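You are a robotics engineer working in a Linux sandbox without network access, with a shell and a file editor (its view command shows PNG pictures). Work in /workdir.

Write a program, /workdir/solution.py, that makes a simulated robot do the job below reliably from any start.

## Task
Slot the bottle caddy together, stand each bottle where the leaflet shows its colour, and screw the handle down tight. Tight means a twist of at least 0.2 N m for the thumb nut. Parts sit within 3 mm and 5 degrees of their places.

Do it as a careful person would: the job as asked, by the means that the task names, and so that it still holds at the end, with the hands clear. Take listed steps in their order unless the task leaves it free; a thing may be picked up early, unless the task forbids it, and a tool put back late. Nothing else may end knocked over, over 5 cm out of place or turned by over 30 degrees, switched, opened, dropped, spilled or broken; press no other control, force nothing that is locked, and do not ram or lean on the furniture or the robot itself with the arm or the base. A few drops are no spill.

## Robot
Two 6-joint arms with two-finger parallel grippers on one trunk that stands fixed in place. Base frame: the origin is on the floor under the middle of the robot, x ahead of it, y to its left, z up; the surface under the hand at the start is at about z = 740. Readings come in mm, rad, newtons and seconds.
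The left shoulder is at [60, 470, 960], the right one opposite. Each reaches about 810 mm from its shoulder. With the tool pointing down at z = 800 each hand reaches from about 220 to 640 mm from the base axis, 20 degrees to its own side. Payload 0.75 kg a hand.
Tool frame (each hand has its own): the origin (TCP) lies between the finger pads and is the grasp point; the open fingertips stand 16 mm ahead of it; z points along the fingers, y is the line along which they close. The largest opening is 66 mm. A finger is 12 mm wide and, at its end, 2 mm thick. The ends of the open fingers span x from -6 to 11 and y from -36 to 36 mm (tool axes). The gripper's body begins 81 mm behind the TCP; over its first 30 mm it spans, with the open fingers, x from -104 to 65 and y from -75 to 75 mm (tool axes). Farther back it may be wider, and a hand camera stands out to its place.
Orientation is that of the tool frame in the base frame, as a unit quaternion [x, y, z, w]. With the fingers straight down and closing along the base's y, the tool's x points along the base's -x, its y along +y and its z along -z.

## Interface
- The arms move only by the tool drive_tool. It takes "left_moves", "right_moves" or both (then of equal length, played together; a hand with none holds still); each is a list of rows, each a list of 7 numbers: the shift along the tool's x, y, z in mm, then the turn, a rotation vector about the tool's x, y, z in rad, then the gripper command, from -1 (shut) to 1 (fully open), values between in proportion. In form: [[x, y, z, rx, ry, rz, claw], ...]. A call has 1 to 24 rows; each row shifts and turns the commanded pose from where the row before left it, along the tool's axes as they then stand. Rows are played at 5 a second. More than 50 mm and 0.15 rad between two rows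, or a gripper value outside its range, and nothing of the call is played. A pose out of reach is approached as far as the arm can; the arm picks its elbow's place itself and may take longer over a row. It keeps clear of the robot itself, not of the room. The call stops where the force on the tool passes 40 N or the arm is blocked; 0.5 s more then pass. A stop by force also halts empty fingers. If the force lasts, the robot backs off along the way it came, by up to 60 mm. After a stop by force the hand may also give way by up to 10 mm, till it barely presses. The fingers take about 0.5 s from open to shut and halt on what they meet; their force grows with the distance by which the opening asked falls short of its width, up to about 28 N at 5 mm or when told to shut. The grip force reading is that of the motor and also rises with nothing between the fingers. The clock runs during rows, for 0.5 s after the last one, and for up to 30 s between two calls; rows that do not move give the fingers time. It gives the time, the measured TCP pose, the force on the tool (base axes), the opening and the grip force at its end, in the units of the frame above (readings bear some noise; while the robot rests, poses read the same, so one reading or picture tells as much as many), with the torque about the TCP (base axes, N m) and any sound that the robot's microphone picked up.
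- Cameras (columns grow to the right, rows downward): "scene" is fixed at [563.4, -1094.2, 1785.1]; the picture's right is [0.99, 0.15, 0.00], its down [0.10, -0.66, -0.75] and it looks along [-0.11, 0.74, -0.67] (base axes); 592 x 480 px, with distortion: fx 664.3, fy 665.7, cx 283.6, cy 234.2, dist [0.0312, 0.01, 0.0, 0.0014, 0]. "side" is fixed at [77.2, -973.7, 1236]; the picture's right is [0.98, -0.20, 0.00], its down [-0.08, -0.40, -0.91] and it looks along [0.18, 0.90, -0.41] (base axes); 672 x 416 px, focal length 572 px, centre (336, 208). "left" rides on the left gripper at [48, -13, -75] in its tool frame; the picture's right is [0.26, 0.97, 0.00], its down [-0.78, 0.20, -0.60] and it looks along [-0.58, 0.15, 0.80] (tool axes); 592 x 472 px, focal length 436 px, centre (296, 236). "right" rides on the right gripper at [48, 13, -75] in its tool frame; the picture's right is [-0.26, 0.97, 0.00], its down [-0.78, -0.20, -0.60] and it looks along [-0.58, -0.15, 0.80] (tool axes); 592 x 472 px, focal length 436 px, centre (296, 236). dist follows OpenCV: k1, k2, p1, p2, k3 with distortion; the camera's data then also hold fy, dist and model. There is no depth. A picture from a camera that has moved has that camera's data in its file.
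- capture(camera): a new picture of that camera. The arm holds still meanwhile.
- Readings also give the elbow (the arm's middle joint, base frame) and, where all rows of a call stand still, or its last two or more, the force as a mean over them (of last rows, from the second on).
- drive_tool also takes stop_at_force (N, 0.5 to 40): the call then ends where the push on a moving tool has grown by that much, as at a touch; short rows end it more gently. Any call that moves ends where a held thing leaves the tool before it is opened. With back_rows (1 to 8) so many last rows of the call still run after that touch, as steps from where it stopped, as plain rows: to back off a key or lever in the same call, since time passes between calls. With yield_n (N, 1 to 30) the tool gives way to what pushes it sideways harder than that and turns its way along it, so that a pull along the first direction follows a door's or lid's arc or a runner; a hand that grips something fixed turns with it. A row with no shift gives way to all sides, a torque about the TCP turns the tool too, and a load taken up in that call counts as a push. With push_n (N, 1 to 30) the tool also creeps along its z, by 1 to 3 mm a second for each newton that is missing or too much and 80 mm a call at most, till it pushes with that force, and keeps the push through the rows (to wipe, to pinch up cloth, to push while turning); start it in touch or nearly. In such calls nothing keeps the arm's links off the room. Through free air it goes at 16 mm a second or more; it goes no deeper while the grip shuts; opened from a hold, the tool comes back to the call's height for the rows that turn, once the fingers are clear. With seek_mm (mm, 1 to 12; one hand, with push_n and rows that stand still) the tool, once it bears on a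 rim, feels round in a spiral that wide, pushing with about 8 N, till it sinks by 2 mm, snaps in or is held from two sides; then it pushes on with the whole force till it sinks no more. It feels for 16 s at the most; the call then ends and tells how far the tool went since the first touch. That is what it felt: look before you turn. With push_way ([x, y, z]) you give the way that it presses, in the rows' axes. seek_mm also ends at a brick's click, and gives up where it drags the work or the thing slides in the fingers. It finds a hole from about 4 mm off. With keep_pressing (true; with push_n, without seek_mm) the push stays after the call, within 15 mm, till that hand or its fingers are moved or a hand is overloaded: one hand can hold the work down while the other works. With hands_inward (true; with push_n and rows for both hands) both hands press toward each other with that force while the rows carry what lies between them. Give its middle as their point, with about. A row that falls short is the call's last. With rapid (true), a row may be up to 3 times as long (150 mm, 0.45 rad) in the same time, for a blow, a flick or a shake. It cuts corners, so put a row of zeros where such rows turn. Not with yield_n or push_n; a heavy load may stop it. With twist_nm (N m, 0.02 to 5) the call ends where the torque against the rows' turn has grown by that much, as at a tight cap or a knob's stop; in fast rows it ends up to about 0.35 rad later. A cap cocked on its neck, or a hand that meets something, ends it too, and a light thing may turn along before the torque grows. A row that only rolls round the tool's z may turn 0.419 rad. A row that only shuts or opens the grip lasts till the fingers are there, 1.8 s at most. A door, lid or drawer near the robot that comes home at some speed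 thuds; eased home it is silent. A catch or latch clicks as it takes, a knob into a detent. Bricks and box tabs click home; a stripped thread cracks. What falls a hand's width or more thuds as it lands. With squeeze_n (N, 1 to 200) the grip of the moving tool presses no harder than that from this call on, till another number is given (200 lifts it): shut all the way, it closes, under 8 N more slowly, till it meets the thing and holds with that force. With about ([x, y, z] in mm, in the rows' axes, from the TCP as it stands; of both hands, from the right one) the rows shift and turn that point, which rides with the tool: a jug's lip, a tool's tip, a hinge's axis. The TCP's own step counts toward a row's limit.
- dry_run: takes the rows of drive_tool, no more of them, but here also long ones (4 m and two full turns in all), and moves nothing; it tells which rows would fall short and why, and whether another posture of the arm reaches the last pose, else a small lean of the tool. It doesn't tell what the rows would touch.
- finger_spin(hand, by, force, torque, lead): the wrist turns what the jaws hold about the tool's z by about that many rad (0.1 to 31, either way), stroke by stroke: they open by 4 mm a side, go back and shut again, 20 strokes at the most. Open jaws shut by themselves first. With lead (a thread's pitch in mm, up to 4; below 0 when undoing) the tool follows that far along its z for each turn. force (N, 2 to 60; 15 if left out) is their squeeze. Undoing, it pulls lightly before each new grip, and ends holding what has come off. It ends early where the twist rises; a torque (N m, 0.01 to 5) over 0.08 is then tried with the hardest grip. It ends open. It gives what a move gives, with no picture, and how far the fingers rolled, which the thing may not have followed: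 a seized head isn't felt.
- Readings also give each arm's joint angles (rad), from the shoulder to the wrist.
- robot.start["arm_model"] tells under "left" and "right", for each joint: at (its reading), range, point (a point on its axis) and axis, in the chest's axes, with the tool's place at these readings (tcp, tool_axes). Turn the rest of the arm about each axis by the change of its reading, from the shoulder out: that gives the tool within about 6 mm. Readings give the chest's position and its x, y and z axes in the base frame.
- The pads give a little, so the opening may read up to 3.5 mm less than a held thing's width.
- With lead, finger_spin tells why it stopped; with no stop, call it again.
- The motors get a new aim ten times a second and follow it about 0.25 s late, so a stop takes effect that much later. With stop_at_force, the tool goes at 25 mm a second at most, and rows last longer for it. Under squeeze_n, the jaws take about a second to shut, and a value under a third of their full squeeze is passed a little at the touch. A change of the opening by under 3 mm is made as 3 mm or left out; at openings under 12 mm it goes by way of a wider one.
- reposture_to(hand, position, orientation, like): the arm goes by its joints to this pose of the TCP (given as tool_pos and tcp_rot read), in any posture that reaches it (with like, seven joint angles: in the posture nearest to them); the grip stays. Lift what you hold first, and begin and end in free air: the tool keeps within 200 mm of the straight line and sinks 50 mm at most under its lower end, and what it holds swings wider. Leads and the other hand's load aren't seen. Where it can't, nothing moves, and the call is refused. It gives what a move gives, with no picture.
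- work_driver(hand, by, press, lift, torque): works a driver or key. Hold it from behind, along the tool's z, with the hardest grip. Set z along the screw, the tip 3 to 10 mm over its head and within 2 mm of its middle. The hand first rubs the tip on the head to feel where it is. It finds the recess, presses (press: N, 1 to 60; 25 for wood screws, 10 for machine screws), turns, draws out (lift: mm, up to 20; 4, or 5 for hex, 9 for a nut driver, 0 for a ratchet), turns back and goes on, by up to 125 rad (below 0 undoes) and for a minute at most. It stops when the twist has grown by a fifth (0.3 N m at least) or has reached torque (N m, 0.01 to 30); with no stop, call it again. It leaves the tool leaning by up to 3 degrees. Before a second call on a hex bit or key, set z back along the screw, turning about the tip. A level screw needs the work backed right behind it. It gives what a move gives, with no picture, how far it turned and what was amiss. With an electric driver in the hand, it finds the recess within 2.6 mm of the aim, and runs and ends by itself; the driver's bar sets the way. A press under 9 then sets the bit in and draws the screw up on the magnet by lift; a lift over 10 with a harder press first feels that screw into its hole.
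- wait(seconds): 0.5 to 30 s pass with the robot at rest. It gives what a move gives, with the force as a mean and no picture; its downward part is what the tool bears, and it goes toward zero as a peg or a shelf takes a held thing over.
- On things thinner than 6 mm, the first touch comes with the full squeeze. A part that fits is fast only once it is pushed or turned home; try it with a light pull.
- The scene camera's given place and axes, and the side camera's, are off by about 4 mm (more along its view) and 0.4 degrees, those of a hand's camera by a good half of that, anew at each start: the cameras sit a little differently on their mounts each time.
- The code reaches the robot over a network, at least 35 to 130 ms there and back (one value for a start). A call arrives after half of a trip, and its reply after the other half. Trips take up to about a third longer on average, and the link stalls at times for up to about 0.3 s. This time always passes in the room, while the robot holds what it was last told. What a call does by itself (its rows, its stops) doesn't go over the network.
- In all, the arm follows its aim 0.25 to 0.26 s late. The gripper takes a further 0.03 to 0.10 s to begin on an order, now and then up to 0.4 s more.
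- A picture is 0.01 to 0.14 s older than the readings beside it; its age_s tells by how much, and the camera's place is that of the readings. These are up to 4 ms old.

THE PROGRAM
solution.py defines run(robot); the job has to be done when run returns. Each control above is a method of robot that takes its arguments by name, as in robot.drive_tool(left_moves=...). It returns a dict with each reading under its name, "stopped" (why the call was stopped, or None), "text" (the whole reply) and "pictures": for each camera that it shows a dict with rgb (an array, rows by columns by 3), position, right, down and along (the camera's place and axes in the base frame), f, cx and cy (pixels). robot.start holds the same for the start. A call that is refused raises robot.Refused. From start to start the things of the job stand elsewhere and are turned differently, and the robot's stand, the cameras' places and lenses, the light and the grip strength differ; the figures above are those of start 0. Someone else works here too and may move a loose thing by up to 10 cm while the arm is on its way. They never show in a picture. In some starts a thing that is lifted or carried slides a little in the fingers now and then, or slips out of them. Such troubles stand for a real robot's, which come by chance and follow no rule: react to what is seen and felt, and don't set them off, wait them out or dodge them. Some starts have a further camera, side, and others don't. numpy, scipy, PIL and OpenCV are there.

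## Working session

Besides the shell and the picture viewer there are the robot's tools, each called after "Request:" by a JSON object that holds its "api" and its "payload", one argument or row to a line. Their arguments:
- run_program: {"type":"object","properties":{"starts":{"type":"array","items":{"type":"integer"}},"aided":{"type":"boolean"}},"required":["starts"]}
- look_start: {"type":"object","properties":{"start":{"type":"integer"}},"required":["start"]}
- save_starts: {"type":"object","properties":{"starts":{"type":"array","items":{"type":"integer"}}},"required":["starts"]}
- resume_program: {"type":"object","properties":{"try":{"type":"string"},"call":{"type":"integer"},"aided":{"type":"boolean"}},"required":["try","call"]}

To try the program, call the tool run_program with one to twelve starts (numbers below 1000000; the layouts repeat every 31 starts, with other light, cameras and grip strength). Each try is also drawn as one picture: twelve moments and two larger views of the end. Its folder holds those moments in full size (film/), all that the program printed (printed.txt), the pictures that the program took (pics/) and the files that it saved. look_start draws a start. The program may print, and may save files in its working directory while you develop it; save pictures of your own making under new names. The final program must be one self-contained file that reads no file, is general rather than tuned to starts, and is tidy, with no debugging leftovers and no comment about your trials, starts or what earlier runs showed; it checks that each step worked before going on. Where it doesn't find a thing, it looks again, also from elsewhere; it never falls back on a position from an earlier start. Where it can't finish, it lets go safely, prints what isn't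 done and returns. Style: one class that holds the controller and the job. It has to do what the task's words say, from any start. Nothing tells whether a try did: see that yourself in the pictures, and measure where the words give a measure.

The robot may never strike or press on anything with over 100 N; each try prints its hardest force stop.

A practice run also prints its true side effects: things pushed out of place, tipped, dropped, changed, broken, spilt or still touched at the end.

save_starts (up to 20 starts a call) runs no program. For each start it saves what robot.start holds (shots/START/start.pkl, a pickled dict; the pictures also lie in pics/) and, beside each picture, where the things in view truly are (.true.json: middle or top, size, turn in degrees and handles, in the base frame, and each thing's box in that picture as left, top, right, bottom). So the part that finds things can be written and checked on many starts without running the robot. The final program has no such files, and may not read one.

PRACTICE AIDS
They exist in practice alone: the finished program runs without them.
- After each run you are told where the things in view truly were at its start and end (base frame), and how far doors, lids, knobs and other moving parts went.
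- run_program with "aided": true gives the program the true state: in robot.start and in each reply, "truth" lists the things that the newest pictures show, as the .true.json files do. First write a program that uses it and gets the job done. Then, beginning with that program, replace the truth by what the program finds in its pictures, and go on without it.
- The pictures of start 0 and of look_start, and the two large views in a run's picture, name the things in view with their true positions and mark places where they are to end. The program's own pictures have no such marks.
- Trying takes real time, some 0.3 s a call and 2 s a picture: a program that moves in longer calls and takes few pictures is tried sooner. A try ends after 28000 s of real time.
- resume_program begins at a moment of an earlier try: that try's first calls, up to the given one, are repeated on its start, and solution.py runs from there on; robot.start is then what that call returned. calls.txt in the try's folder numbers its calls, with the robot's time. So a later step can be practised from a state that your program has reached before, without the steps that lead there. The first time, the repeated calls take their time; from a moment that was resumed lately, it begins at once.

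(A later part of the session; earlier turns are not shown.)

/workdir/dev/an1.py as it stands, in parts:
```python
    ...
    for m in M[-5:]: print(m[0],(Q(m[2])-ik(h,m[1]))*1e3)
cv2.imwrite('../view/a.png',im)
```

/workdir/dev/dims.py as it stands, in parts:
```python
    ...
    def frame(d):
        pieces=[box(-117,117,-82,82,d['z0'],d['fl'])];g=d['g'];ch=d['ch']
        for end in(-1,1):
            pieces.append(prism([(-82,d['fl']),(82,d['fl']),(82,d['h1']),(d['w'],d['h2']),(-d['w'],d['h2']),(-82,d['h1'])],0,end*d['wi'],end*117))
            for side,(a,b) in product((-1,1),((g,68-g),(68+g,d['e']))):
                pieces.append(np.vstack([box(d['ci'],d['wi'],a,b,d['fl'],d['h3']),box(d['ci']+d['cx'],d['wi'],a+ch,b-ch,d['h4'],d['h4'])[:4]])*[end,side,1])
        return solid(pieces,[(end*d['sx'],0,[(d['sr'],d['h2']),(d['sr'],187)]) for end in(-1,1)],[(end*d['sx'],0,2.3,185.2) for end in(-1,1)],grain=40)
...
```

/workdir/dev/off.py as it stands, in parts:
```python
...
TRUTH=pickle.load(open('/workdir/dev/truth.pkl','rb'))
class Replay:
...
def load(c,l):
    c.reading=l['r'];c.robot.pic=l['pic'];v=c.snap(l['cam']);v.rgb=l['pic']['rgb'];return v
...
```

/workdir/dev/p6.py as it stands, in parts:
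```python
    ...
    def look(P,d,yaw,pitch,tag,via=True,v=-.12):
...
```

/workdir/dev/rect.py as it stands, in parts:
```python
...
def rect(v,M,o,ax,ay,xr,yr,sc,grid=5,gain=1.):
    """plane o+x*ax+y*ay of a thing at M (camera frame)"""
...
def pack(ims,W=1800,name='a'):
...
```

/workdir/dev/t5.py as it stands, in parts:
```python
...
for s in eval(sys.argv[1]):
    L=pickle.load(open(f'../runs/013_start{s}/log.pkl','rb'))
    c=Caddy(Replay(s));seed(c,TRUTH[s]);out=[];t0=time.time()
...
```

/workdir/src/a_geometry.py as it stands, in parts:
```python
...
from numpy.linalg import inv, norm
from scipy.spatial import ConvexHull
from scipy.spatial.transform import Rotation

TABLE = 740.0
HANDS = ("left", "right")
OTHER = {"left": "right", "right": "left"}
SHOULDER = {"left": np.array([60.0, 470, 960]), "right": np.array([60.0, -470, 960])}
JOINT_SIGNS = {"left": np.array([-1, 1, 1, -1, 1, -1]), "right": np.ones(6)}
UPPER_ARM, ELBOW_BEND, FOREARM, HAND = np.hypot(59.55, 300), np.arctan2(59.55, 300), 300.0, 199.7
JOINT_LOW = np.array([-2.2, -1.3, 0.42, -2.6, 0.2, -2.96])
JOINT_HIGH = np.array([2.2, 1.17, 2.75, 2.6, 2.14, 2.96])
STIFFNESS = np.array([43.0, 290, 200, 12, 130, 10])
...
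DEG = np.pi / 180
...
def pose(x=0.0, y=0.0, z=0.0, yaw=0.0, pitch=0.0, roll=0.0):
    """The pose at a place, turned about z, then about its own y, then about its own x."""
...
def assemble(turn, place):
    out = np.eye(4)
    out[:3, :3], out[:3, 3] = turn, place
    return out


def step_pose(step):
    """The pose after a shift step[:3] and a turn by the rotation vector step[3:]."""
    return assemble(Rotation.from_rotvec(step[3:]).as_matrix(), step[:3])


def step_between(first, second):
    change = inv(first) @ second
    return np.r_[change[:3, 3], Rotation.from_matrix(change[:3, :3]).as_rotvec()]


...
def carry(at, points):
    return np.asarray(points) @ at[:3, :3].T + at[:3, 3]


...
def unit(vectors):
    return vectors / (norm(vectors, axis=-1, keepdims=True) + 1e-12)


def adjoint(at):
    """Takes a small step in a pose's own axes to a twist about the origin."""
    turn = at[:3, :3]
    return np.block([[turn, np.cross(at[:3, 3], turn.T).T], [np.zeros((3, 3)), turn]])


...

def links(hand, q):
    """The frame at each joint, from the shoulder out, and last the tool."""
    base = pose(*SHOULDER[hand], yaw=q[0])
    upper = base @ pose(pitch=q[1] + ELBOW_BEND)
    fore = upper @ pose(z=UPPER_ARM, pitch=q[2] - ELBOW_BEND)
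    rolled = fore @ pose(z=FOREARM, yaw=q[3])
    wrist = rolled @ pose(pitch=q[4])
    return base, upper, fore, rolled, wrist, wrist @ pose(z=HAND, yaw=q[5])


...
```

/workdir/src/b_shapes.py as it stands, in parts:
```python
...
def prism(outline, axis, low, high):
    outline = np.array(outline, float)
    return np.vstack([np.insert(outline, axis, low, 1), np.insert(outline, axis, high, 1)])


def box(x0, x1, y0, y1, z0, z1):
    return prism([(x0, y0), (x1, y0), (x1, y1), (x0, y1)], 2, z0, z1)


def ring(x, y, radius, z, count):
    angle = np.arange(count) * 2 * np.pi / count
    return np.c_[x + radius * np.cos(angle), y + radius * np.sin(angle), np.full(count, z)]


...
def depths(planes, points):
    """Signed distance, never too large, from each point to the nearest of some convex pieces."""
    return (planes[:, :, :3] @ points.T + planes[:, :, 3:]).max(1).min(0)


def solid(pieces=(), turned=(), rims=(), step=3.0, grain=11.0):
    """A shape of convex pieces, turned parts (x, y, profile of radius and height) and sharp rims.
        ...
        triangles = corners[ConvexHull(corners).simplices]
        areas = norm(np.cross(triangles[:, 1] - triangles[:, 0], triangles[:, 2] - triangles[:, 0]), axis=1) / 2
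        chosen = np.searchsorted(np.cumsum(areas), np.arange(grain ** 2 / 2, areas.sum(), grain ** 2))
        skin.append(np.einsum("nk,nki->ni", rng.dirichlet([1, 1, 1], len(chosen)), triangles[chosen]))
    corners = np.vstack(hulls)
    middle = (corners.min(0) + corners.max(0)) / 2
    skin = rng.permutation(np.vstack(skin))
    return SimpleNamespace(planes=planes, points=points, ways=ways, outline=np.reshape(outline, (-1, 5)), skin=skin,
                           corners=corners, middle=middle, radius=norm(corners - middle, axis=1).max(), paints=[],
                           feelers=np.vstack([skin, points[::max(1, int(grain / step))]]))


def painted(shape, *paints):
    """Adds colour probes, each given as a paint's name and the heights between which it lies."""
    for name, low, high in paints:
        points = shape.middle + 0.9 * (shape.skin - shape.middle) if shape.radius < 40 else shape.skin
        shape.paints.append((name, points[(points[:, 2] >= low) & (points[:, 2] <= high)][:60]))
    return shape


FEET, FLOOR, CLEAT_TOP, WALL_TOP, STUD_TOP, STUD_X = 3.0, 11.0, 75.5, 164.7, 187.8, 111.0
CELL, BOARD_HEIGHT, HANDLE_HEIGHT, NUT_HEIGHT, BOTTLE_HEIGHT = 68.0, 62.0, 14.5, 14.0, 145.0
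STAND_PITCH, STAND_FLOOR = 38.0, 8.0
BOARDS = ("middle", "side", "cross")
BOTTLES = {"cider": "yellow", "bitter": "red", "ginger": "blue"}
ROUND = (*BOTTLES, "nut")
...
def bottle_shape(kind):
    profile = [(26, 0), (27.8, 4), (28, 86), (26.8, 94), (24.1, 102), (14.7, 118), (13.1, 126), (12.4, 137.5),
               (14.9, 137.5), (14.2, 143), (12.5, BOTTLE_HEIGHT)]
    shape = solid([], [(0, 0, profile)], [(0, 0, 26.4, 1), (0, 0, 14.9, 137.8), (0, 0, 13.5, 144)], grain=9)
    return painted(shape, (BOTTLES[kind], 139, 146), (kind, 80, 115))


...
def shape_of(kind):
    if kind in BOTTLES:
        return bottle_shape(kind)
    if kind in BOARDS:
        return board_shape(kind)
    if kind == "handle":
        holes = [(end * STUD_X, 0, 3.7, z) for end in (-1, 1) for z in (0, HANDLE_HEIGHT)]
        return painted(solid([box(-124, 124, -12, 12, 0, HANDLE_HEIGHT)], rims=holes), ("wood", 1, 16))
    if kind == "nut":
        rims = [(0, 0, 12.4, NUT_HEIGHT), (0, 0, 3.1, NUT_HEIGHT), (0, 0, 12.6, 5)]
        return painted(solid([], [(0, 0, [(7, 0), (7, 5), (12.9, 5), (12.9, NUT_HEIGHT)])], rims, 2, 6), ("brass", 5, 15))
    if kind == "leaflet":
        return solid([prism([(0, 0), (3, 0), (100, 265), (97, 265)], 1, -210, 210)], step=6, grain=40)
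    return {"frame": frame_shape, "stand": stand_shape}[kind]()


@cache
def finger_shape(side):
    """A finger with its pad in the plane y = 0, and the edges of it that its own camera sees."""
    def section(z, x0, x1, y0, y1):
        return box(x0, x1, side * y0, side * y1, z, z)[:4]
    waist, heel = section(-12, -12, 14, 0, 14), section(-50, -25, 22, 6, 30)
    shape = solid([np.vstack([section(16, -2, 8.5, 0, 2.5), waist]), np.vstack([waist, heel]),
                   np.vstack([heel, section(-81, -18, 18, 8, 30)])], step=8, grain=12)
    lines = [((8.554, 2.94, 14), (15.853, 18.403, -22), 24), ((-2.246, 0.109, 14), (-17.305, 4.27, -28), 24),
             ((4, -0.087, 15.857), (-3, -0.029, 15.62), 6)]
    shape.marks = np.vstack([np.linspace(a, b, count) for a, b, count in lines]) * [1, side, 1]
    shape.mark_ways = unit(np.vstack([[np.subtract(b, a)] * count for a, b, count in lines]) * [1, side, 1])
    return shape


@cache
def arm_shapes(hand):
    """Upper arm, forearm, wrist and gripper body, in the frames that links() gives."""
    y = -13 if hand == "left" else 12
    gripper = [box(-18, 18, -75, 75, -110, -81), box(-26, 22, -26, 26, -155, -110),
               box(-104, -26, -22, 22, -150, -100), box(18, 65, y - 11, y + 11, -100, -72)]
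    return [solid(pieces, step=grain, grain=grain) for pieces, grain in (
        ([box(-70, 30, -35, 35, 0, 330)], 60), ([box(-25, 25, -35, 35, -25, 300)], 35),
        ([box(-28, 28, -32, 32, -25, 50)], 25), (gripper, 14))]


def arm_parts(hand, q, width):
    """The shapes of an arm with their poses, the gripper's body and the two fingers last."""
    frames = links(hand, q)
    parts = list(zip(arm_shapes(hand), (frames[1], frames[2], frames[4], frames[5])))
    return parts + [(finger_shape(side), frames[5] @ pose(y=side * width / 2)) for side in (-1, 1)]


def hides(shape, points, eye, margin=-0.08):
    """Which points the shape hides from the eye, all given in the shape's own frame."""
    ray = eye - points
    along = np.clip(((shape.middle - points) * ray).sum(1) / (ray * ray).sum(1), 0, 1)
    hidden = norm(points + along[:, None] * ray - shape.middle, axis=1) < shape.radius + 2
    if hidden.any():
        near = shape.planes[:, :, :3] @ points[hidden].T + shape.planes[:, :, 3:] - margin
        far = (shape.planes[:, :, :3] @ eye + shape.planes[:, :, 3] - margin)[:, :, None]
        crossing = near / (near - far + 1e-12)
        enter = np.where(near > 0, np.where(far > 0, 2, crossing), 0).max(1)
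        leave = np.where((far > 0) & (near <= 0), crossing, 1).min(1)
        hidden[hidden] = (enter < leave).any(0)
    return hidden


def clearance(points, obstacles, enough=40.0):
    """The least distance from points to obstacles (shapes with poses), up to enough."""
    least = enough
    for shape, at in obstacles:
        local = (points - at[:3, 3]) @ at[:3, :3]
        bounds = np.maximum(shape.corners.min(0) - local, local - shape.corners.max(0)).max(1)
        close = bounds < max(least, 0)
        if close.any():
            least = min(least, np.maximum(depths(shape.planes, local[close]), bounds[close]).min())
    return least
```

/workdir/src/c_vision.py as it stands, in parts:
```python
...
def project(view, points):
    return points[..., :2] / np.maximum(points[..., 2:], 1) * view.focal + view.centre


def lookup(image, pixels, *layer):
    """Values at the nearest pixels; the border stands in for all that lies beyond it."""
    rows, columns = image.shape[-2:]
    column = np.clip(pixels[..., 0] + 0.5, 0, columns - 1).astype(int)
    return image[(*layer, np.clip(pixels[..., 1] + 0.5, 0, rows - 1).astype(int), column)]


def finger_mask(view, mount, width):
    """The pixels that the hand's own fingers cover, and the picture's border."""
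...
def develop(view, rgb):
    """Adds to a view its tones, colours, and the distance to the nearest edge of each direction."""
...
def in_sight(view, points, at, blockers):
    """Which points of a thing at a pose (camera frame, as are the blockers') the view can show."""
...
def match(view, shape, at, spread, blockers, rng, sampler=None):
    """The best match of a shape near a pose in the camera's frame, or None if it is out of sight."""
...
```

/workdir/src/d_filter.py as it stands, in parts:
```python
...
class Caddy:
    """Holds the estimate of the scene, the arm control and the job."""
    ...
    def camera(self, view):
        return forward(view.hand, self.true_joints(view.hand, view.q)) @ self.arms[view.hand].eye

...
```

```bash
cd /workdir/dev && cat > t9.py <<'E'
from rect import *
L=pickle.load(open('../runs/012_start0/log.pkl','rb'))
c=Caddy(Replay(0));_,c.arms,th=pickle.load(open('m0.pkl','rb'))
for a in c.arms.values(): a.drift*=0
def ray(v,u,w): C=c.camera(v);return C[:3,3],C[:3,:3]@np.r_[(np.array([591-u,471-w])-v.centre)/v.focal,1]
def onz(v,u,w,z): o,d=ray(v,u,w);return o+d*(z-o[2])/d[2]
v6,v7=load(c,L[16]),load(c,L[17])
bl,br=onz(v7,36.5,367,741),onz(v7,564,406,741);print(bl,br,onz(v6,222,371,741),norm(br-bl))
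tl=onz(v6,261,121,1005);ax=unit(br-bl);print(tl,(tl-bl)@ax,norm(tl-bl));ay=unit(tl-bl-((tl-bl)@ax)*ax);print(ay,np.degrees(np.arcsin(ay[2])))
ims=[rect(v,inv(c.camera(v)),bl,ax,ay,(-10,440),(-10,320),2,grid=20) for v in(v6,v7)]
print([t for t in TRUTH[8] if 'leaf' in t['name']][:1])
L2=pickle.load(open('../runs/013_start0/log.pkl','rb'));S=[l for l in L2 if l['tag']=='survey']
for l in (L[11],L[12],S[4],S[10]):
    v=load(c,l);print(c.camera(v)[:3,3]);ims.append(rect(v,inv(c.camera(v)),[0,0,833],[1,0,0],[0,1,0],(60,280),(-350,0) if l is not S[4] else (-150,200),1.9,grid=20))
pack(ims,1830)
E
python t9.py
```

```text
[708.66 517.39 741.  ] [709.55  92.85 741.  ] [710.48 517.85 741.  ] 424.5403026999835
[ 858.97  519.15 1005.  ] -1.4439492243950844 303.79900914268023
[0.49 0.   0.87] 60.34326645899647
[{'name': 'leaflet', 'centre': [584.0, 455.0, 873.0], 'size': [420.0, 193.0, 265.0], 'yaw': -89.0, 'tilt': 0, 'foot_top_z': [740.0, 1005.0], 'box': [0, 74, 553, 472]}]
[154.17 109.77 955.79]
[173.04  51.41 939.47]
[ 461.45  259.88 1139.65]
[ 463.56 -255.54 1146.67]
```

View /workdir/view/a.png

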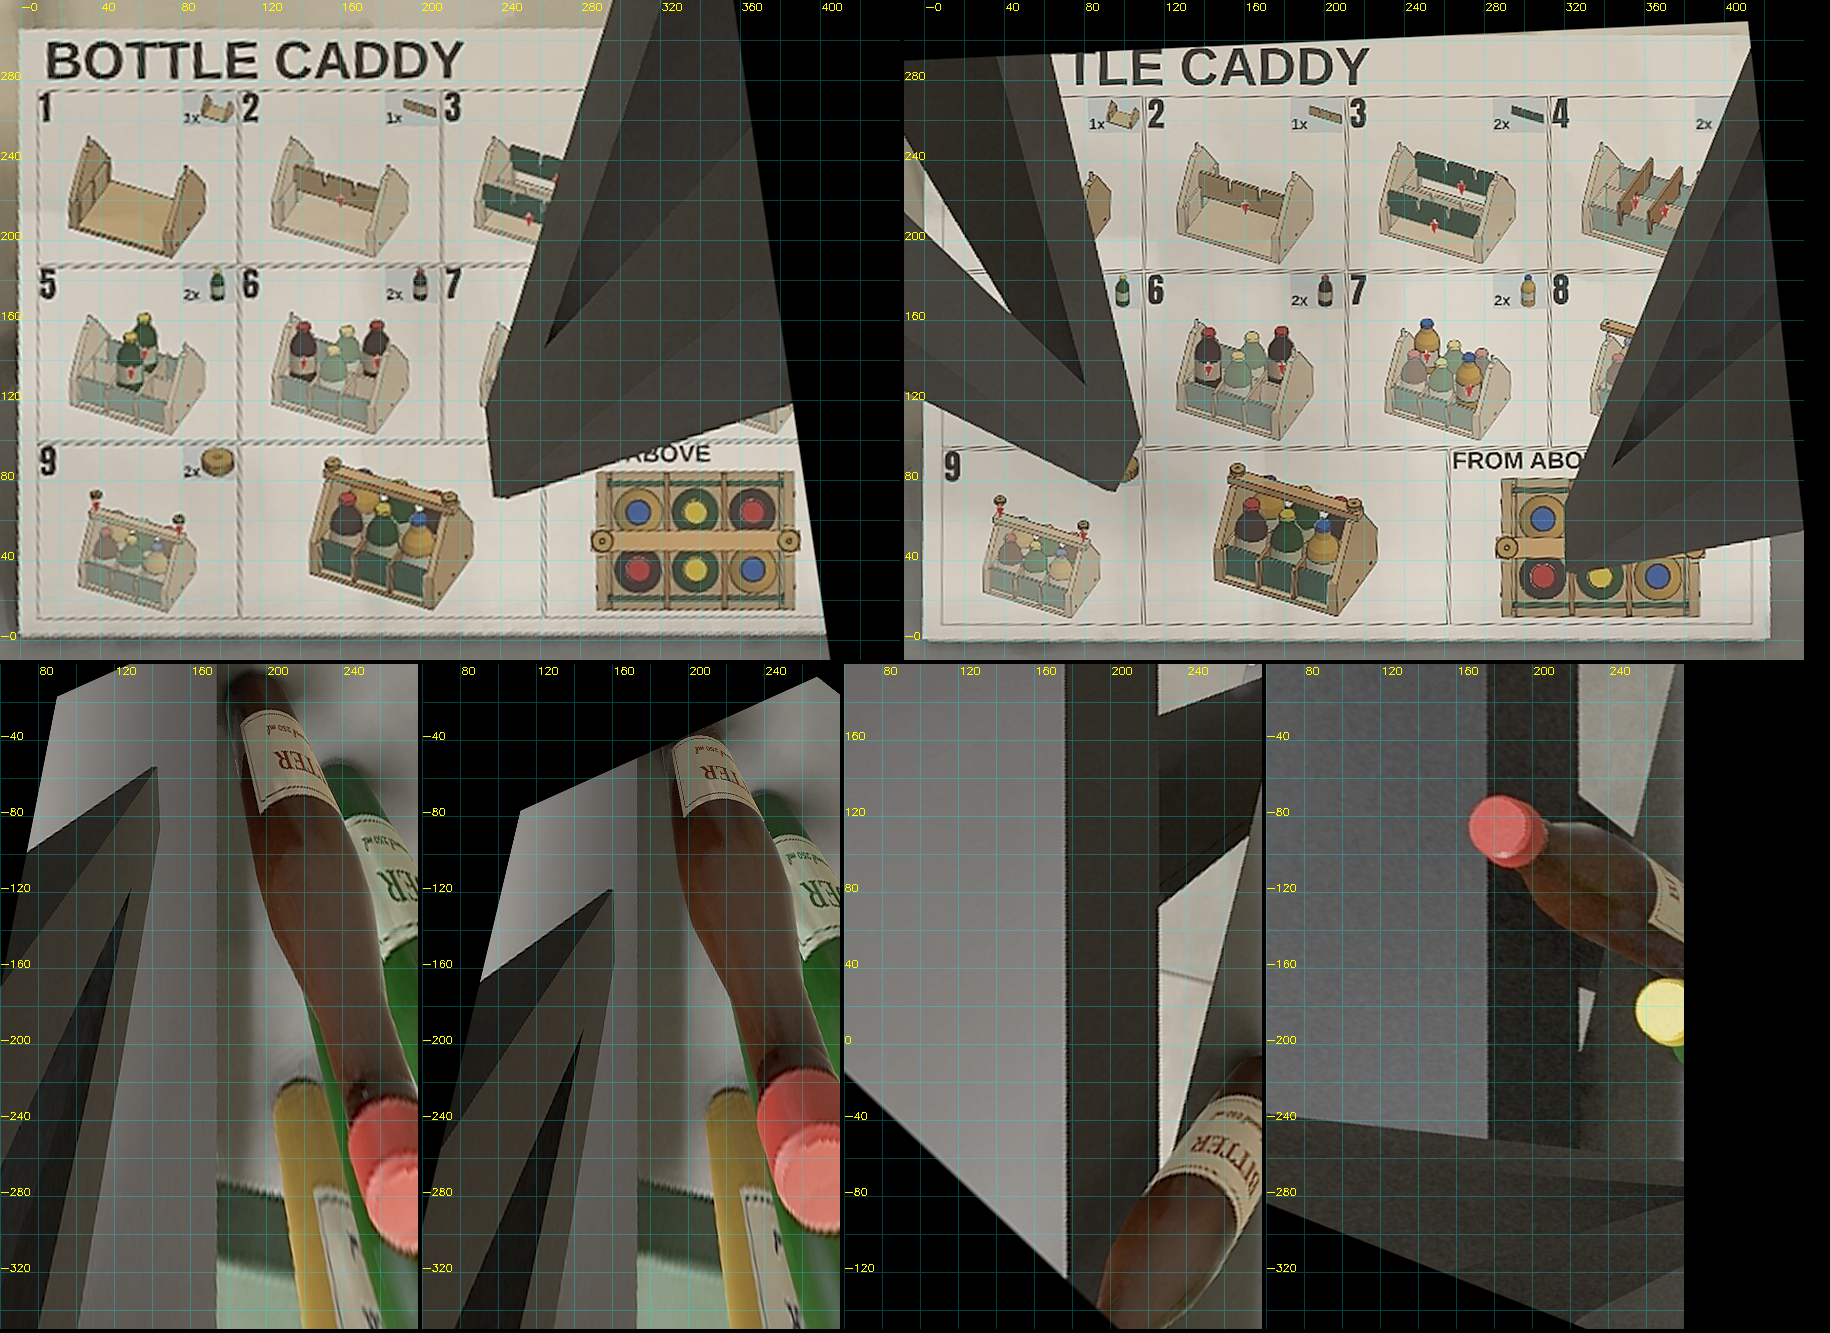

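```bash
cd /workdir && python - <<'E'
s=open('src/a_geometry.py').read()
s=s.replace('SHOULDER = {"left": np.array([60.0, 470, 960]), "right": np.array([60.0, -470, 960])}\n','SIDE = {"left": 1, "right": -1}\n')
s=s.replace("from scipy.spatial import ConvexHull\n","from scipy.sparse.csgraph import dijkstra\nfrom scipy.spatial import ConvexHull\n")
a=s.index('def links(')
s=s[:a]+'''def shoulder(hand):
    return pose(60, 470 * SIDE[hand], 960)


def links(root, q):
    """The frame at each joint, from the shoulder at root out, and last the tool."""
    base = root @ pose(yaw=q[0])
    upper = base @ pose(pitch=q[1] + ELBOW_BEND)
    fore = upper @ pose(z=UPPER_ARM, pitch=q[2] - ELBOW_BEND)
    rolled = fore @ pose(z=FOREARM, yaw=q[3])
    wrist = rolled @ pose(pitch=q[4])
    return base, upper, fore, rolled, wrist, wrist @ pose(z=HAND, yaw=q[5])


def forward(root, q):
    return links(root, q)[5]


def joint_twists(root, q):
    frames = links(root, q)
    axes = np.array([frame[:3, axis] for frame, axis in zip(frames, (2, 1, 1, 2, 1, 2))])
    return np.hstack([np.cross([frame[:3, 3] for frame in frames], axes), axes]).T


def inverse(root, tool):
    """Joint angles for a tool pose; beyond reach they stretch the arm toward it."""
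    tool = inv(root) @ tool
    wrist = tool[:3, 3] - HAND * tool[:3, 2]
    bend = np.arccos(np.clip((wrist @ wrist - UPPER_ARM ** 2 - FOREARM ** 2) / (2 * UPPER_ARM * FOREARM), -1, 1))
    swing = np.arctan2(wrist[1], wrist[0])
    rise = (np.arctan2(np.hypot(wrist[0], wrist[1]), wrist[2])
            - np.arctan2(FOREARM * np.sin(bend), UPPER_ARM + FOREARM * np.cos(bend)))
    rest = pose(yaw=swing, pitch=rise + bend)[:3, :3].T @ tool[:3, :3]
    return np.array([swing, rise - ELBOW_BEND, bend + ELBOW_BEND, np.arctan2(rest[1, 2], rest[0, 2]),
                     np.arccos(np.clip(rest[2, 2], -1, 1)), np.arctan2(rest[2, 1], -rest[2, 0])])


def slack(q):
    """How far the joint angles stay inside their working range."""
    return min((q - JOINT_LOW).min(), (JOINT_HIGH - q).min())


def stretch_cost(root, tools):
    """What it costs to hold each tool pose for the arm's stretch alone: nothing near by, much at its limit."""
    stretch = norm(tools[..., :3, 3] - HAND * tools[..., :3, 2] - root[:3, 3], axis=-1)
    return np.maximum(stretch - 540, 0) ** 2 / 900 + np.where(stretch > 598, 1000, 0)


def lead(q, way, force):
    """How far the joints' commands have to lead for weight, for friction and for a force of the tool."""
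    root = np.eye(4)
    place = forward(root, q)[:3, 3]
    reach = norm(place[:2])
    weight, friction = np.array([0, 0.039 * reach, 9, 0, 0, 0]), np.array([1.5, 0.028 * reach, 8, 2, 4, 2.5])
    return (way * friction - weight + joint_twists(root, q).T @ np.r_[force, np.cross(place, force)] / STIFFNESS) / 1000


def eased(length):
    """The parts of the way at each row of a move that starts and ends gently, by at most 1 / length a row."""
    count = int(length) + min(3, 1 + int(2 * length))
    speeds = np.minimum(np.minimum(np.arange(1, count + 1), np.arange(count, 0, -1)), 2.5)
    return np.cumsum(speeds) / speeds.sum()


'''
open('src/a_geometry.py','w').write(s)

s=open('src/b_shapes.py').read()
s=s.replace('''                           corners=corners, middle=middle, radius=norm(corners - middle, axis=1).max(), paints=[],
                           feelers=np.vstack([skin, points[::max(1, int(grain / step))]]))''','''                           hulls=hulls, corners=corners, low=corners.min(0), high=corners.max(0), middle=middle,
                           radius=norm(corners - middle, axis=1).max(), paints=[], halo=[],
                           feelers=np.vstack([skin, corners, points[::max(1, int(grain / step))]]))''')
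s=s.replace('''def painted(shape, *paints):
    """Adds colour probes, each given as a paint's name and the heights between which it lies."""
''','''def painted(shape, *paints, halo=()):
    """Adds colour probes, each a paint with the heights between which it lies, and points that lack the first."""
    shape.halo = halo
''')
s=s.replace("= 3.0, 11.0, 75.5, 164.7, 187.8, 111.0","= 3.3, 11.3, 75.8, 165.0, 188.0, 111.0")
s=s.replace("(0, 0, 13.5, 144)], grain=9)\n    return painted(shape, (BOTTLES[kind], 139, 146), (kind, 80, 115))","(0, 0, 13.5, 144)], 2.5, 9)\n    return painted(shape, (BOTTLES[kind], 139, 146), (kind, 80, 115), halo=ring(0, 0, 27, 141, 12))")
a=s.index('    if kind == "handle":');b=s.index('@cache\ndef finger_shape')
s=s[:a]+'''    if kind == "handle":
        holes = [(end * STUD_X, 0, 3.7, z) for end in (-1, 1) for z in (0, HANDLE_HEIGHT)]
        halo = np.array(list(product(range(-110, 111, 44), (-30, 30), [7])))
        return painted(solid([box(-124, 124, -12, 12, 0, HANDLE_HEIGHT)], rims=holes), ("wood", 1, 16), halo=halo)
    if kind == "nut":
        rims = [(0, 0, 12.4, NUT_HEIGHT), (0, 0, 3.1, NUT_HEIGHT), (0, 0, 12.6, 5)]
        shape = solid([], [(0, 0, [(7, 0), (7, 5), (12.9, 5), (12.9, NUT_HEIGHT)])], rims, 1.5, 6)
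        return painted(shape, ("brass", 5, 15), halo=ring(0, 0, 26, 9, 12))
    if kind == "leaflet":
        return solid([prism([(0, 0), (150, 263), (153, 261), (3, 0)], 1, -210, 210)], step=6, grain=40)
    if kind == "room":
        housings = [box(-20, 140, side * 390, side * 550, 833, 990) for side in (-1, 1)]
        return solid([box(0, 1000, -900, 900, 500, TABLE - 4), box(-200, 175, -800, 800, 500, 835), *housings],
                     step=2000, grain=500)
    return {"frame": frame_shape, "stand": stand_shape}[kind]()


def joined(parts):
    """One shape of several that have flat faces, each given with its pose."""
    whole = solid([carry(at, hull) for shape, at in parts for hull in shape.hulls], step=4, grain=40)
    whole.paints = [(name, carry(at, points[:30])) for shape, at in parts for name, points in shape.paints]
    return whole


'''+s[b:]
a=s.index('@cache\ndef arm_shapes');b=s.index('def hides(')
s=s[:a]+'''@cache
def arm_shapes(hand):
    """Upper arm, forearm, wrist and gripper body, in the frames that links() gives."""
    y = -13 * SIDE[hand]
    gripper = [box(-20, 18, -75, 75, -102, -76), box(-26, 22, -26, 26, -150, -102),
               box(-106, -26, -25, 25, -142, -94), box(18, 65, y - 12, y + 12, -94, -71)]
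    return [solid(pieces, step=grain, grain=grain) for pieces, grain in (
        ([box(-70, 30, -35, 35, 0, 330)], 60), ([box(-25, 25, -35, 35, -25, 300)], 30),
        ([box(-28, 28, -32, 32, -25, 50)], 20), (gripper, 14))]


def arm_parts(hand, root, q, width):
    """The shapes of an arm with their poses, the two fingers and the gripper's body last."""
    frames, shapes = links(root, q), arm_shapes(hand)
    fingers = [(finger_shape(side), frames[5] @ pose(y=side * width / 2)) for side in (-1, 1)]
    return [*zip(shapes, (frames[1], frames[2], frames[4])), *fingers, (shapes[3], frames[5])]


'''+s[b:]
a=s.index('def clearance(')
s=s[:a]+'''def distance(shape, at, points, enough):
    """The least distance from points to a shape at a pose, up to enough."""
    local = (points - at[:3, 3]) @ at[:3, :3]
    bounds = np.maximum(shape.low - local, local - shape.high).max(1)
    close = bounds < max(enough, 0)
    return min(enough, np.maximum(depths(shape.planes, local[close]), bounds[close]).min()) if close.any() else enough


def clearance(parts, obstacles, enough=50.0):
    """The least distance, up to enough, from parts (shape, pose) to obstacles (shape, pose, allowance)."""
    middles = np.array([carry(at, shape.middle) for shape, at in parts])
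    radii = np.array([shape.radius for shape, _ in parts])
    feelers = [carry(at, shape.feelers) for shape, at in parts]
    least = enough
    for shape, at, allowance in obstacles:
        local = (middles - at[:3, 3]) @ at[:3, :3]
        gaps = norm(np.maximum(np.maximum(shape.low - local, local - shape.high), 0), axis=1) - radii
        for index in np.nonzero(gaps - allowance < least)[0]:
            gap = distance(shape, at, feelers[index], least + allowance)
            if gap < 20:
                gap = distance(*parts[index], carry(at, shape.corners), gap)
            least = gap - allowance
    return least


'''
open('src/b_shapes.py','w').write(s)
E
cat > src/d_filter.py <<'E'
# ---------------------------------------------------------------- the controller

# The spreads of an arm's errors: joint offsets, joint drift, the camera's place on the hand, the shoulder's place.
ARM_SPREAD = np.array([[0.02, 0.02, 0.025, 0.045, 0.04, 0.045], [0.0014, 0.0016, 0.002, 0.002, 0.0022, 0.002],
                       [2.0, 2.0, 3.5, 0.005, 0.005, 0.005], [3.5, 3.5, 2.5, 0.004, 0.005, 0]])
MODEL_NOISE = np.array([0.15] * 3 + [0.0012] * 3)
IN_MM = np.array([1, 1, 1, 100, 100, 100])


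def upright(kind, shift, turn):
    """The spread of a thing that stands on its base."""
    return np.array([shift, shift, 0.3, 0.002, 0.002, 0 if kind in ROUND else turn])


class Caddy:
    """Holds the estimate of the scene, the arm control and the job."""

    def __init__(self, robot):
        self.robot, self.reading = robot, robot.start
        self.rng = np.random.default_rng(1)
        self.covariance = np.diag(np.tile(ARM_SPREAD.ravel(), 2) ** 2)
        self.arms, self.things = {}, []
        for index, hand in enumerate(HANDS):
            q = self.joints(hand)
            mount = inv(forward(shoulder(hand), q)) @ self.camera_reading(robot.start["pictures"][hand])
            self.arms[hand] = SimpleNamespace(
                slot=ARM_SPREAD.size * index, offset=np.zeros(6), drift=np.zeros(6), drift_at=q, eye=mount,
                root=shoulder(hand), mount=mount, cast=None, aim=None, goal=q, lag=np.zeros(6), way=np.zeros(6),
                claw=1.0, held=None)
        self.frame, self.stand, self.leaflet = (self.add(kind) for kind in ("frame", "stand", "leaflet"))
        for place, kind in enumerate(("side", "side", "middle", "cross", "cross"), -2):
            self.anchor(self.add(kind), self.stand, pose(0, place * STAND_PITCH, STAND_FLOOR), [1.5, 0.5, 0.3, 0.01, 0, 0.004])
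        for kind in ("handle", *BOTTLES, *BOTTLES, "nut", "nut"):
            self.add(kind)
        self.cells, self.table = None, None

    # ------------------------------------------------------------ readings and the filter

    def joints(self, hand):
        """The arm's joint angles as read, from both the joints' and the tool's reading."""
        tool = assemble(Rotation.from_quat(self.reading[f"{hand}_tcp_rot"]).as_matrix(), self.reading[f"{hand}_tool_pos"])
        q = np.delete(self.reading[f"{hand}_joint angles"], 2) * JOINT_SIGNS[hand]
        weights = np.array([1, 1, 1, 200, 200, 200])
        gain = weights[:, None] * (inv(adjoint(tool)) @ joint_twists(shoulder(hand), q))
        return q + np.linalg.solve(gain.T @ gain + 300 ** 2 * np.eye(6),
                                   gain.T @ (weights * step_between(forward(shoulder(hand), q), tool)))

    def width(self, hand):
        return self.reading[f"{hand}_width"]

    @staticmethod
    def camera_reading(picture):
        axes = np.array([picture["right"], picture["down"], picture["along"]]).T
        return assemble(Rotation.from_matrix(axes).as_matrix(), picture["position"])

    def kinship(self, hand, q):
        return np.exp(-norm((q - self.arms[hand].drift_at) * [1, 1, 1, 0.7, 0.7, 0.3]) / 0.8)

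    def error(self, hand, q):
        """True less read joint angles: a lasting offset, and a drift that holds only near the last look."""
        arm = self.arms[hand]
        return arm.offset + arm.drift * self.kinship(hand, q)

    def true_joints(self, hand, q=None):
        q = self.joints(hand) if q is None else q
        return q + self.error(hand, q)

    def tool(self, hand, q=None):
        return forward(self.arms[hand].root, self.true_joints(hand, q))

    def parts(self, hand):
        return arm_parts(hand, self.arms[hand].root, self.true_joints(hand), self.width(hand))

    def where(self, thing):
        if thing.parent is None:
            return thing.local
        return (self.tool(thing.parent) if thing.parent in HANDS else self.where(thing.parent)) @ thing.local

    def known(self, *kinds):
        """The things, of these kinds or of all, whose places are known."""
        return [thing for thing in self.things if (thing.kind in kinds or not kinds)
                and not thing.lost and not getattr(thing.parent, "lost", False)]

    def sway(self, thing, q=None):
        """How the state's errors move a thing, or a hand at the reading q: a twist for each."""
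        if thing in HANDS:
            arm, gain = self.arms[thing], np.zeros((6, len(self.covariance)))
            gain[:, arm.slot:arm.slot + 12] = np.tile(joint_twists(arm.root, self.true_joints(thing, q)), 2)
            gain[:, arm.slot + 18:arm.slot + 24] = adjoint(arm.root)
            return gain
        gain = np.zeros((6, len(self.covariance))) if thing.parent is None else self.sway(thing.parent)
        gain[:, thing.slot:thing.slot + 6] = adjoint(self.where(thing))
        return gain

    def drift_to(self, hand, q):
        arm, keep = self.arms[hand], self.kinship(hand, q)
        part = slice(arm.slot + 6, arm.slot + 12)
        self.covariance[part] *= keep
        self.covariance[:, part] *= keep
        self.covariance[part, part] += np.diag((1 - keep ** 2) * ARM_SPREAD[1] ** 2)
        arm.drift, arm.drift_at = arm.drift * keep, q

    def add(self, kind):
        thing = SimpleNamespace(slot=len(self.covariance), kind=kind, shape=shape_of(kind), parent=None, local=None,
                                lost=True, misses=0, seat=None)
        self.covariance = np.pad(self.covariance, (0, 6))
        self.things.append(thing)
        return thing

    def anchor(self, thing, parent, local, spread):
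        """Sets what a thing rests on or is held by, its pose there, and how unsure that is."""
        thing.parent, thing.local, thing.lost, thing.misses = parent, local, False, 0
        part = slice(thing.slot, thing.slot + 6)
        self.covariance[part] = self.covariance[:, part] = 0
        self.loosen(thing, spread)

    def loosen(self, thing, spread):
        part = slice(thing.slot, thing.slot + 6)
        self.covariance[part, part] += np.diag(np.square(spread))

    def absorb(self, result, noise=MODEL_NOISE):
        """Updates the filter with a match; a long step counts for less, as it is only nearly linear."""
        noise = noise * max(1, norm(result.step * IN_MM) / 2.5) ** 1.5
        soften = inv(np.eye(6) + result.information * noise ** 2)
        information, evidence = soften @ result.information, soften @ result.evidence
        reach = self.covariance @ result.gain.T
        kalman = reach @ inv(np.eye(6) + information @ result.gain @ reach)
        change = kalman @ evidence
        self.covariance -= kalman @ information @ reach.T
        self.covariance = (self.covariance + self.covariance.T) / 2
        for arm in self.arms.values():
            offset, drift, eye, root = change[arm.slot:arm.slot + ARM_SPREAD.size].reshape(-1, 6)
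            arm.offset, arm.drift = arm.offset + offset, arm.drift + drift
            arm.eye, arm.root = arm.eye @ step_pose(eye), arm.root @ step_pose(root)
        for thing in self.things:
            if thing.local is not None:
                thing.local = thing.local @ step_pose(change[thing.slot:thing.slot + 6])

    # ------------------------------------------------------------ looking

    def blank_view(self, hand, q):
        picture = self.robot.start["pictures"][hand]
        view = SimpleNamespace(hand=hand, q=q, size=picture["rgb"].shape[:2], focal=picture["f"], seen=[],
                               centre=np.array([picture["cx"], picture["cy"]]) - 0.5, width=self.width(hand))
        view.mask = finger_mask(view, self.arms[hand].eye, view.width)
        view.parts = self.parts(OTHER[hand])
        return view

    def snap(self, hand):
        arm = self.arms[hand]
        picture = self.robot.capture(camera=hand)["pictures"][hand]
        view = self.blank_view(hand, inverse(shoulder(hand), self.camera_reading(picture) @ inv(arm.mount)))
        develop(view, picture["rgb"])
        if arm.cast is None:
            grey = view.chroma[~view.mask & (view.light > np.log(50)) & (view.light < np.log(220))]
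            arm.cast = np.zeros(2)
            for radius in (0.3, 0.15, 0.08, 0.05):
                arm.cast = np.median(grey[norm(grey - arm.cast, axis=1) < radius], 0)
        view.cast = arm.cast
        return view

    def camera(self, view):
        return self.tool(view.hand, view.q) @ self.arms[view.hand].eye

    def scenery(self, view, but=()):
        """All that may hide something in a view: shapes, their poses and a margin for each."""
        return ([(shape, at, 3.0) for shape, at in view.parts] + [(shape_of("room"), np.eye(4), 0.0)]
                + [(thing.shape, self.where(thing), 0.0) for thing in self.known() if thing not in but])

    def compare(self, view, thing, extra=np.zeros(6), shape=None):
        """Matches a thing where the filter expects it, give or take extra, and leaves the filter as it is."""
        self.drift_to(view.hand, view.q)
        if thing.parent == OTHER[view.hand]:
            self.drift_to(thing.parent, self.joints(thing.parent))
        at, sway, camera = self.where(thing), self.sway(thing), self.sway(view.hand, view.q)
        if thing.parent == view.hand:
            at, sway = self.tool(view.hand, view.q) @ thing.local, camera.copy()
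            sway[:, thing.slot:thing.slot + 6] = adjoint(at)
        slot, back = self.arms[view.hand].slot, inv(self.camera(view))
        camera[:, slot + 12:slot + 18] = adjoint(self.camera(view))
        gain = inv(adjoint(at)) @ (sway - camera)
        but = [other for other in self.things if other is thing or (shape and other.parent is thing)]
        blockers = [(other, back @ place, margin) for other, place, margin in self.scenery(view, but)]
        result = match(view, shape or thing.shape, back @ at, gain @ self.covariance @ gain.T + np.diag(extra ** 2),
                       blockers, self.rng)
        if result:
            result.gain = gain
        return result

    def see_fingers(self, view):
        """Finds how the camera really sits on the hand from the edges of both fingers."""
        arm = self.arms[view.hand]
        points = np.vstack([finger_shape(side).marks + [0, side * view.width / 2, 0] for side in (-1, 1)])
        ways = np.vstack([finger_shape(side).mark_ways for side in (-1, 1)])

        def sampler(at):
            inside = (np.abs(project(view, carry(at, points)) - view.centre) < view.centre - 6).all(1)
            return points[inside], unit(np.cross(ways, points - inv(at)[:3, 3]))[inside]
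        for _ in range(2):
            gain = np.zeros((6, len(self.covariance)))
            gain[:, arm.slot + 12:arm.slot + 18] = -adjoint(arm.eye)
            result = match(view, finger_shape(1), inv(arm.eye), gain @ self.covariance @ gain.T, [], self.rng, sampler)
            if not result or result.fit < 0.55:
                return
            result.gain = gain
            self.absorb(result, np.array([0.6, 0.2, 0.4, 0.003, 0.003, 0.003]))
            view.mask = finger_mask(view, arm.eye, view.width)
E
cat > dev/off.py <<'E'
"""offline helpers: replay logged pictures through the filter"""
import os
os.environ['OMP_NUM_THREADS']='1'
import pickle,sys,time,glob,collections
src=''.join(open('/workdir/src/'+f).read() for f in sorted(os.listdir('/workdir/src')) if f.endswith('.py'))
open('/tmp/core.py','w').write(src)
exec(compile(src,'/tmp/core.py','exec'),globals())
cv2.setNumThreads(1)
np.set_printoptions(precision=2,suppress=True,linewidth=180,legacy='1.25')
TRUTH=pickle.load(open('/workdir/dev/truth.pkl','rb'))
class Replay:
    Refused=KeyError
    def __init__(s,start): s.start=pickle.load(open(f'/workdir/shots/{start}/start.pkl','rb'))
    def capture(s,camera): return {'pictures':{camera:s.pic}}
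def load(c,l):
    c.reading=l['r'];c.robot.pic=l['pic'];v=c.snap(l['cam']);v.rgb=l['pic']['rgb'];return v
def kind_of(n):
    for k in('frame','stand','middle','side','cross','cider','bitter','ginger','handle','nut'):
        if k in n: return k
def seed(c,things,sd=1.):
    things=[t for t in things if t['centre'][1]>-600]
    m=[t for t in things if 'middle' in t['name']][0];x=[t for t in things if 'cross' in t['name']][0]
    S=pose(*m['centre'][:2],740,m['yaw']*DEG)
    if (inv(S)@np.r_[x['centre'],1])[1]<0: S=S@pose(yaw=np.pi)
    c.anchor(c.stand,None,S,upright('stand',sd,.01))
    for t in things:
        k=kind_of(t['name'])
        if k and k not in BOARDS+('stand',):
            th=[x for x in c.things if x.kind==k and x.lost][0]
            c.anchor(th,None,pose(*t['centre'][:2],740,t['yaw']*DEG*(k not in ROUND)),upright(k,sd,.01))
def draw(v,results,sc=1,mask=False):
    im=cv2.resize(v.rgb[:,:,::-1].copy(),None,fx=sc,fy=sc,interpolation=cv2.INTER_CUBIC)
    if mask:
        m=cv2.resize(v.mask.astype(np.uint8),None,fx=sc,fy=sc,interpolation=0);im[cv2.morphologyEx(m,cv2.MORPH_GRADIENT,np.ones((2,2)))>0]=(255,0,255)
    for r in results:
        for u,w in zip(r.pixels,r.weight): cv2.circle(im,tuple(((u+.5)*sc).astype(int)),1 if sc>=2 else 0,(0,int(255*w),int(255*(1-w))),-1)
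    return cv2.rotate(im,cv2.ROTATE_180)
def sheet(ims,n,name='a'):
    ims=list(ims)
    while len(ims)%n: ims.append(ims[0]*0)
    cv2.imwrite(f'/workdir/view/{name}.png',np.vstack([np.hstack(ims[i:i+n]) for i in range(0,len(ims),n)]))
E
mv src/e_motion.py dev/e_motion.old; cd dev; cat > col.py <<'E'
from off import *
D=collections.defaultdict(list);FIT=collections.defaultdict(list)
for s in (0,1,2,4,5,6):
    L=pickle.load(open(f'../runs/013_start{s}/log.pkl','rb'));c=Caddy(Replay(s));seed(c,TRUTH[s])
    for h in HANDS:
        for l in [l for l in L if l['cam']==h][:3]: c.see_fingers(load(c,l))
    print(s,[c.arms[h].cast for h in HANDS])
    for i in sorted(range(len(L)),key=lambda i:(L[i]['tag']!='calib',i)):
        v=load(c,L[i]);back=inv(c.camera(v))
        for t in sorted(c.known(),key=lambda t:-t.shape.radius):
            r=c.compare(v,t)
            if r and r.fit>.45 and r.count>40:
                c.absorb(r);back=inv(c.camera(v));bl=[(a,back@b,m) for a,b,m in c.scenery(v,[t])]
                for name,P in t.shape.paints:
                    at=back@c.where(t);P=P[in_sight(v,P,at,bl)];u=project(v,carry(at,P))
                    ch=np.stack([lookup(v.chroma[...,k],u) for k in(0,1)]+[lookup(v.light,u)],1)-np.r_[v.cast,0]
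                    D[(t.kind,name)].append(np.c_[ch,np.full(len(ch),2*s+HANDS.index(v.hand))])
    print([(step_between(shoulder(h),c.arms[h].root)*[1,1,1,1e3,1e3,1e3]).round(1) for h in HANDS])
D={k:np.vstack(v) for k,v in D.items()};pickle.dump(D,open('col.pkl','wb'))
im=np.full((900,1200,3),255,'u1');cols=[(0,0,0),(0,160,0),(0,140,255),(0,60,140),(160,160,160),(0,200,200),(80,255,80),(0,0,255),(120,0,120),(255,0,0),(200,200,0),(255,0,255)]
for (k,A),col in zip(sorted(D.items()),cols):
    print(k,len(A),np.percentile(A[:,:3],[10,50,90],axis=0).T.ravel(),'cam medians sd',np.array([np.median(A[A[:,3]==j,:2],0) for j in np.unique(A[:,3])]).std(0))
    for a in A[np.random.permutation(len(A))[:900]]: cv2.circle(im,(int(550+a[0]*300),int(270-a[1]*300)),1,col,-1)
    m=np.median(A,0);cv2.putText(im,'/'.join(k),(int(550+m[0]*300)+30,int(270-m[1]*300)),0,.5,col,1)
cv2.imwrite('../view/a.png',im)
E
python col.py
```

```text
0 [array([ 0.03, -0.08], dtype=float32), array([-0.01, -0.05], dtype=float32)]
[array([ 5.3, -3.4,  0.8,  4.7,  0.9,  0. ]), array([ 0.3,  2.2, -2. , -0.6,  1.7, -0. ])]
1 [array([-0.05, -0.01], dtype=float32), array([-0.02, -0.  ], dtype=float32)]
[array([ 0.1, -0.8,  1.7,  0.3,  1.2, -0. ]), array([-7.3,  0. , -0.9, -0.3,  7.3, -0. ])]
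2 [array([ 0.05, -0.08], dtype=float32), array([ 0.08, -0.1 ], dtype=float32)]
[array([ 3.9, -2.3,  1.6,  3.6,  0.6, -0. ]), array([-3.6,  3.4, -1.4, -3.2, -2.4,  0. ])]
4 [array([ 0.06, -0.04], dtype=float32), array([ 0.01, -0.08], dtype=float32)]
[array([-1.6,  0.3, -0.4,  0.4,  8.9,  0. ]), array([ 2.9,  1.2, -0.3, -1.8,  0.7, -0. ])]
5 [array([ 0.03, -0.1 ], dtype=float32), array([ 0.  , -0.01], dtype=float32)]
[array([ 5.9, -4.5,  2.9,  2.3,  3.8, -0. ]), array([ 5.3,  0.3, -0.8, -0.1,  1.9,  0. ])]
6 [array([ 0.07, -0.14], dtype=float32), array([ 0.09, -0.07], dtype=float32)]
[array([-0.7, -0.4,  0.8,  2.1, -6.3,  0. ]), array([-3.7,  0.5, -0.4, -0.5, -4.7,  0. ])]
('bitter', 'bitter') 5129 [ 0.21  0.38  0.64 -0.49 -0.25 -0.09  3.2   3.52  4.06] cam medians sd [0.08 0.05]
('bitter', 'red') 2007 [ 0.28  0.82  1.11 -0.15 -0.07  0.03  3.96  4.37  5.06] cam medians sd [0.25 0.06]
('cider', 'cider') 8000 [-0.73 -0.49 -0.19 -1.01 -0.73 -0.37  3.76  4.04  4.34] cam medians sd [0.11 0.13]
('cider', 'yellow') 3180 [ 0.07  0.13  0.17 -1.2  -0.94 -0.45  4.87  5.12  5.34] cam medians sd [0.03 0.25]
('cross', 'brown') 8598 [ 0.26  0.36  0.45 -0.7  -0.46 -0.26  3.72  4.24  4.65] cam medians sd [0.03 0.07]
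('frame', 'wood') 12169 [ 0.18  0.22  0.27 -0.42 -0.33 -0.25  4.23  4.7   5.04] cam medians sd [0.01 0.03]
('ginger', 'blue') 2563 [-0.41 -0.29 -0.09  0.27  0.57  0.65  4.27  4.56  4.99] cam medians sd [0.09 0.12]
('ginger', 'ginger') 5896 [ 0.2   0.26  0.31 -0.87 -0.8  -0.48  4.38  4.66  5.02] cam medians sd [0.02 0.04]
('handle', 'wood') 5277 [ 0.22  0.26  0.29 -0.43 -0.39 -0.28  4.28  4.77  5.01] cam medians sd [0.01 0.03]
('middle', 'wood') 4297 [ 0.15  0.2   0.33 -0.49 -0.29 -0.21  3.93  4.55  5.07] cam medians sd [0.05 0.08]
('nut', 'brass') 9990 [ 0.04  0.26  0.3  -0.86 -0.69 -0.26  4.08  4.49  5.36] cam medians sd [0.09 0.19]
('side', 'green') 7377 [-0.38 -0.28 -0.11 -0.36 -0.19 -0.09  3.46  4.06  4.62] cam medians sd [0.05 0.08]
```

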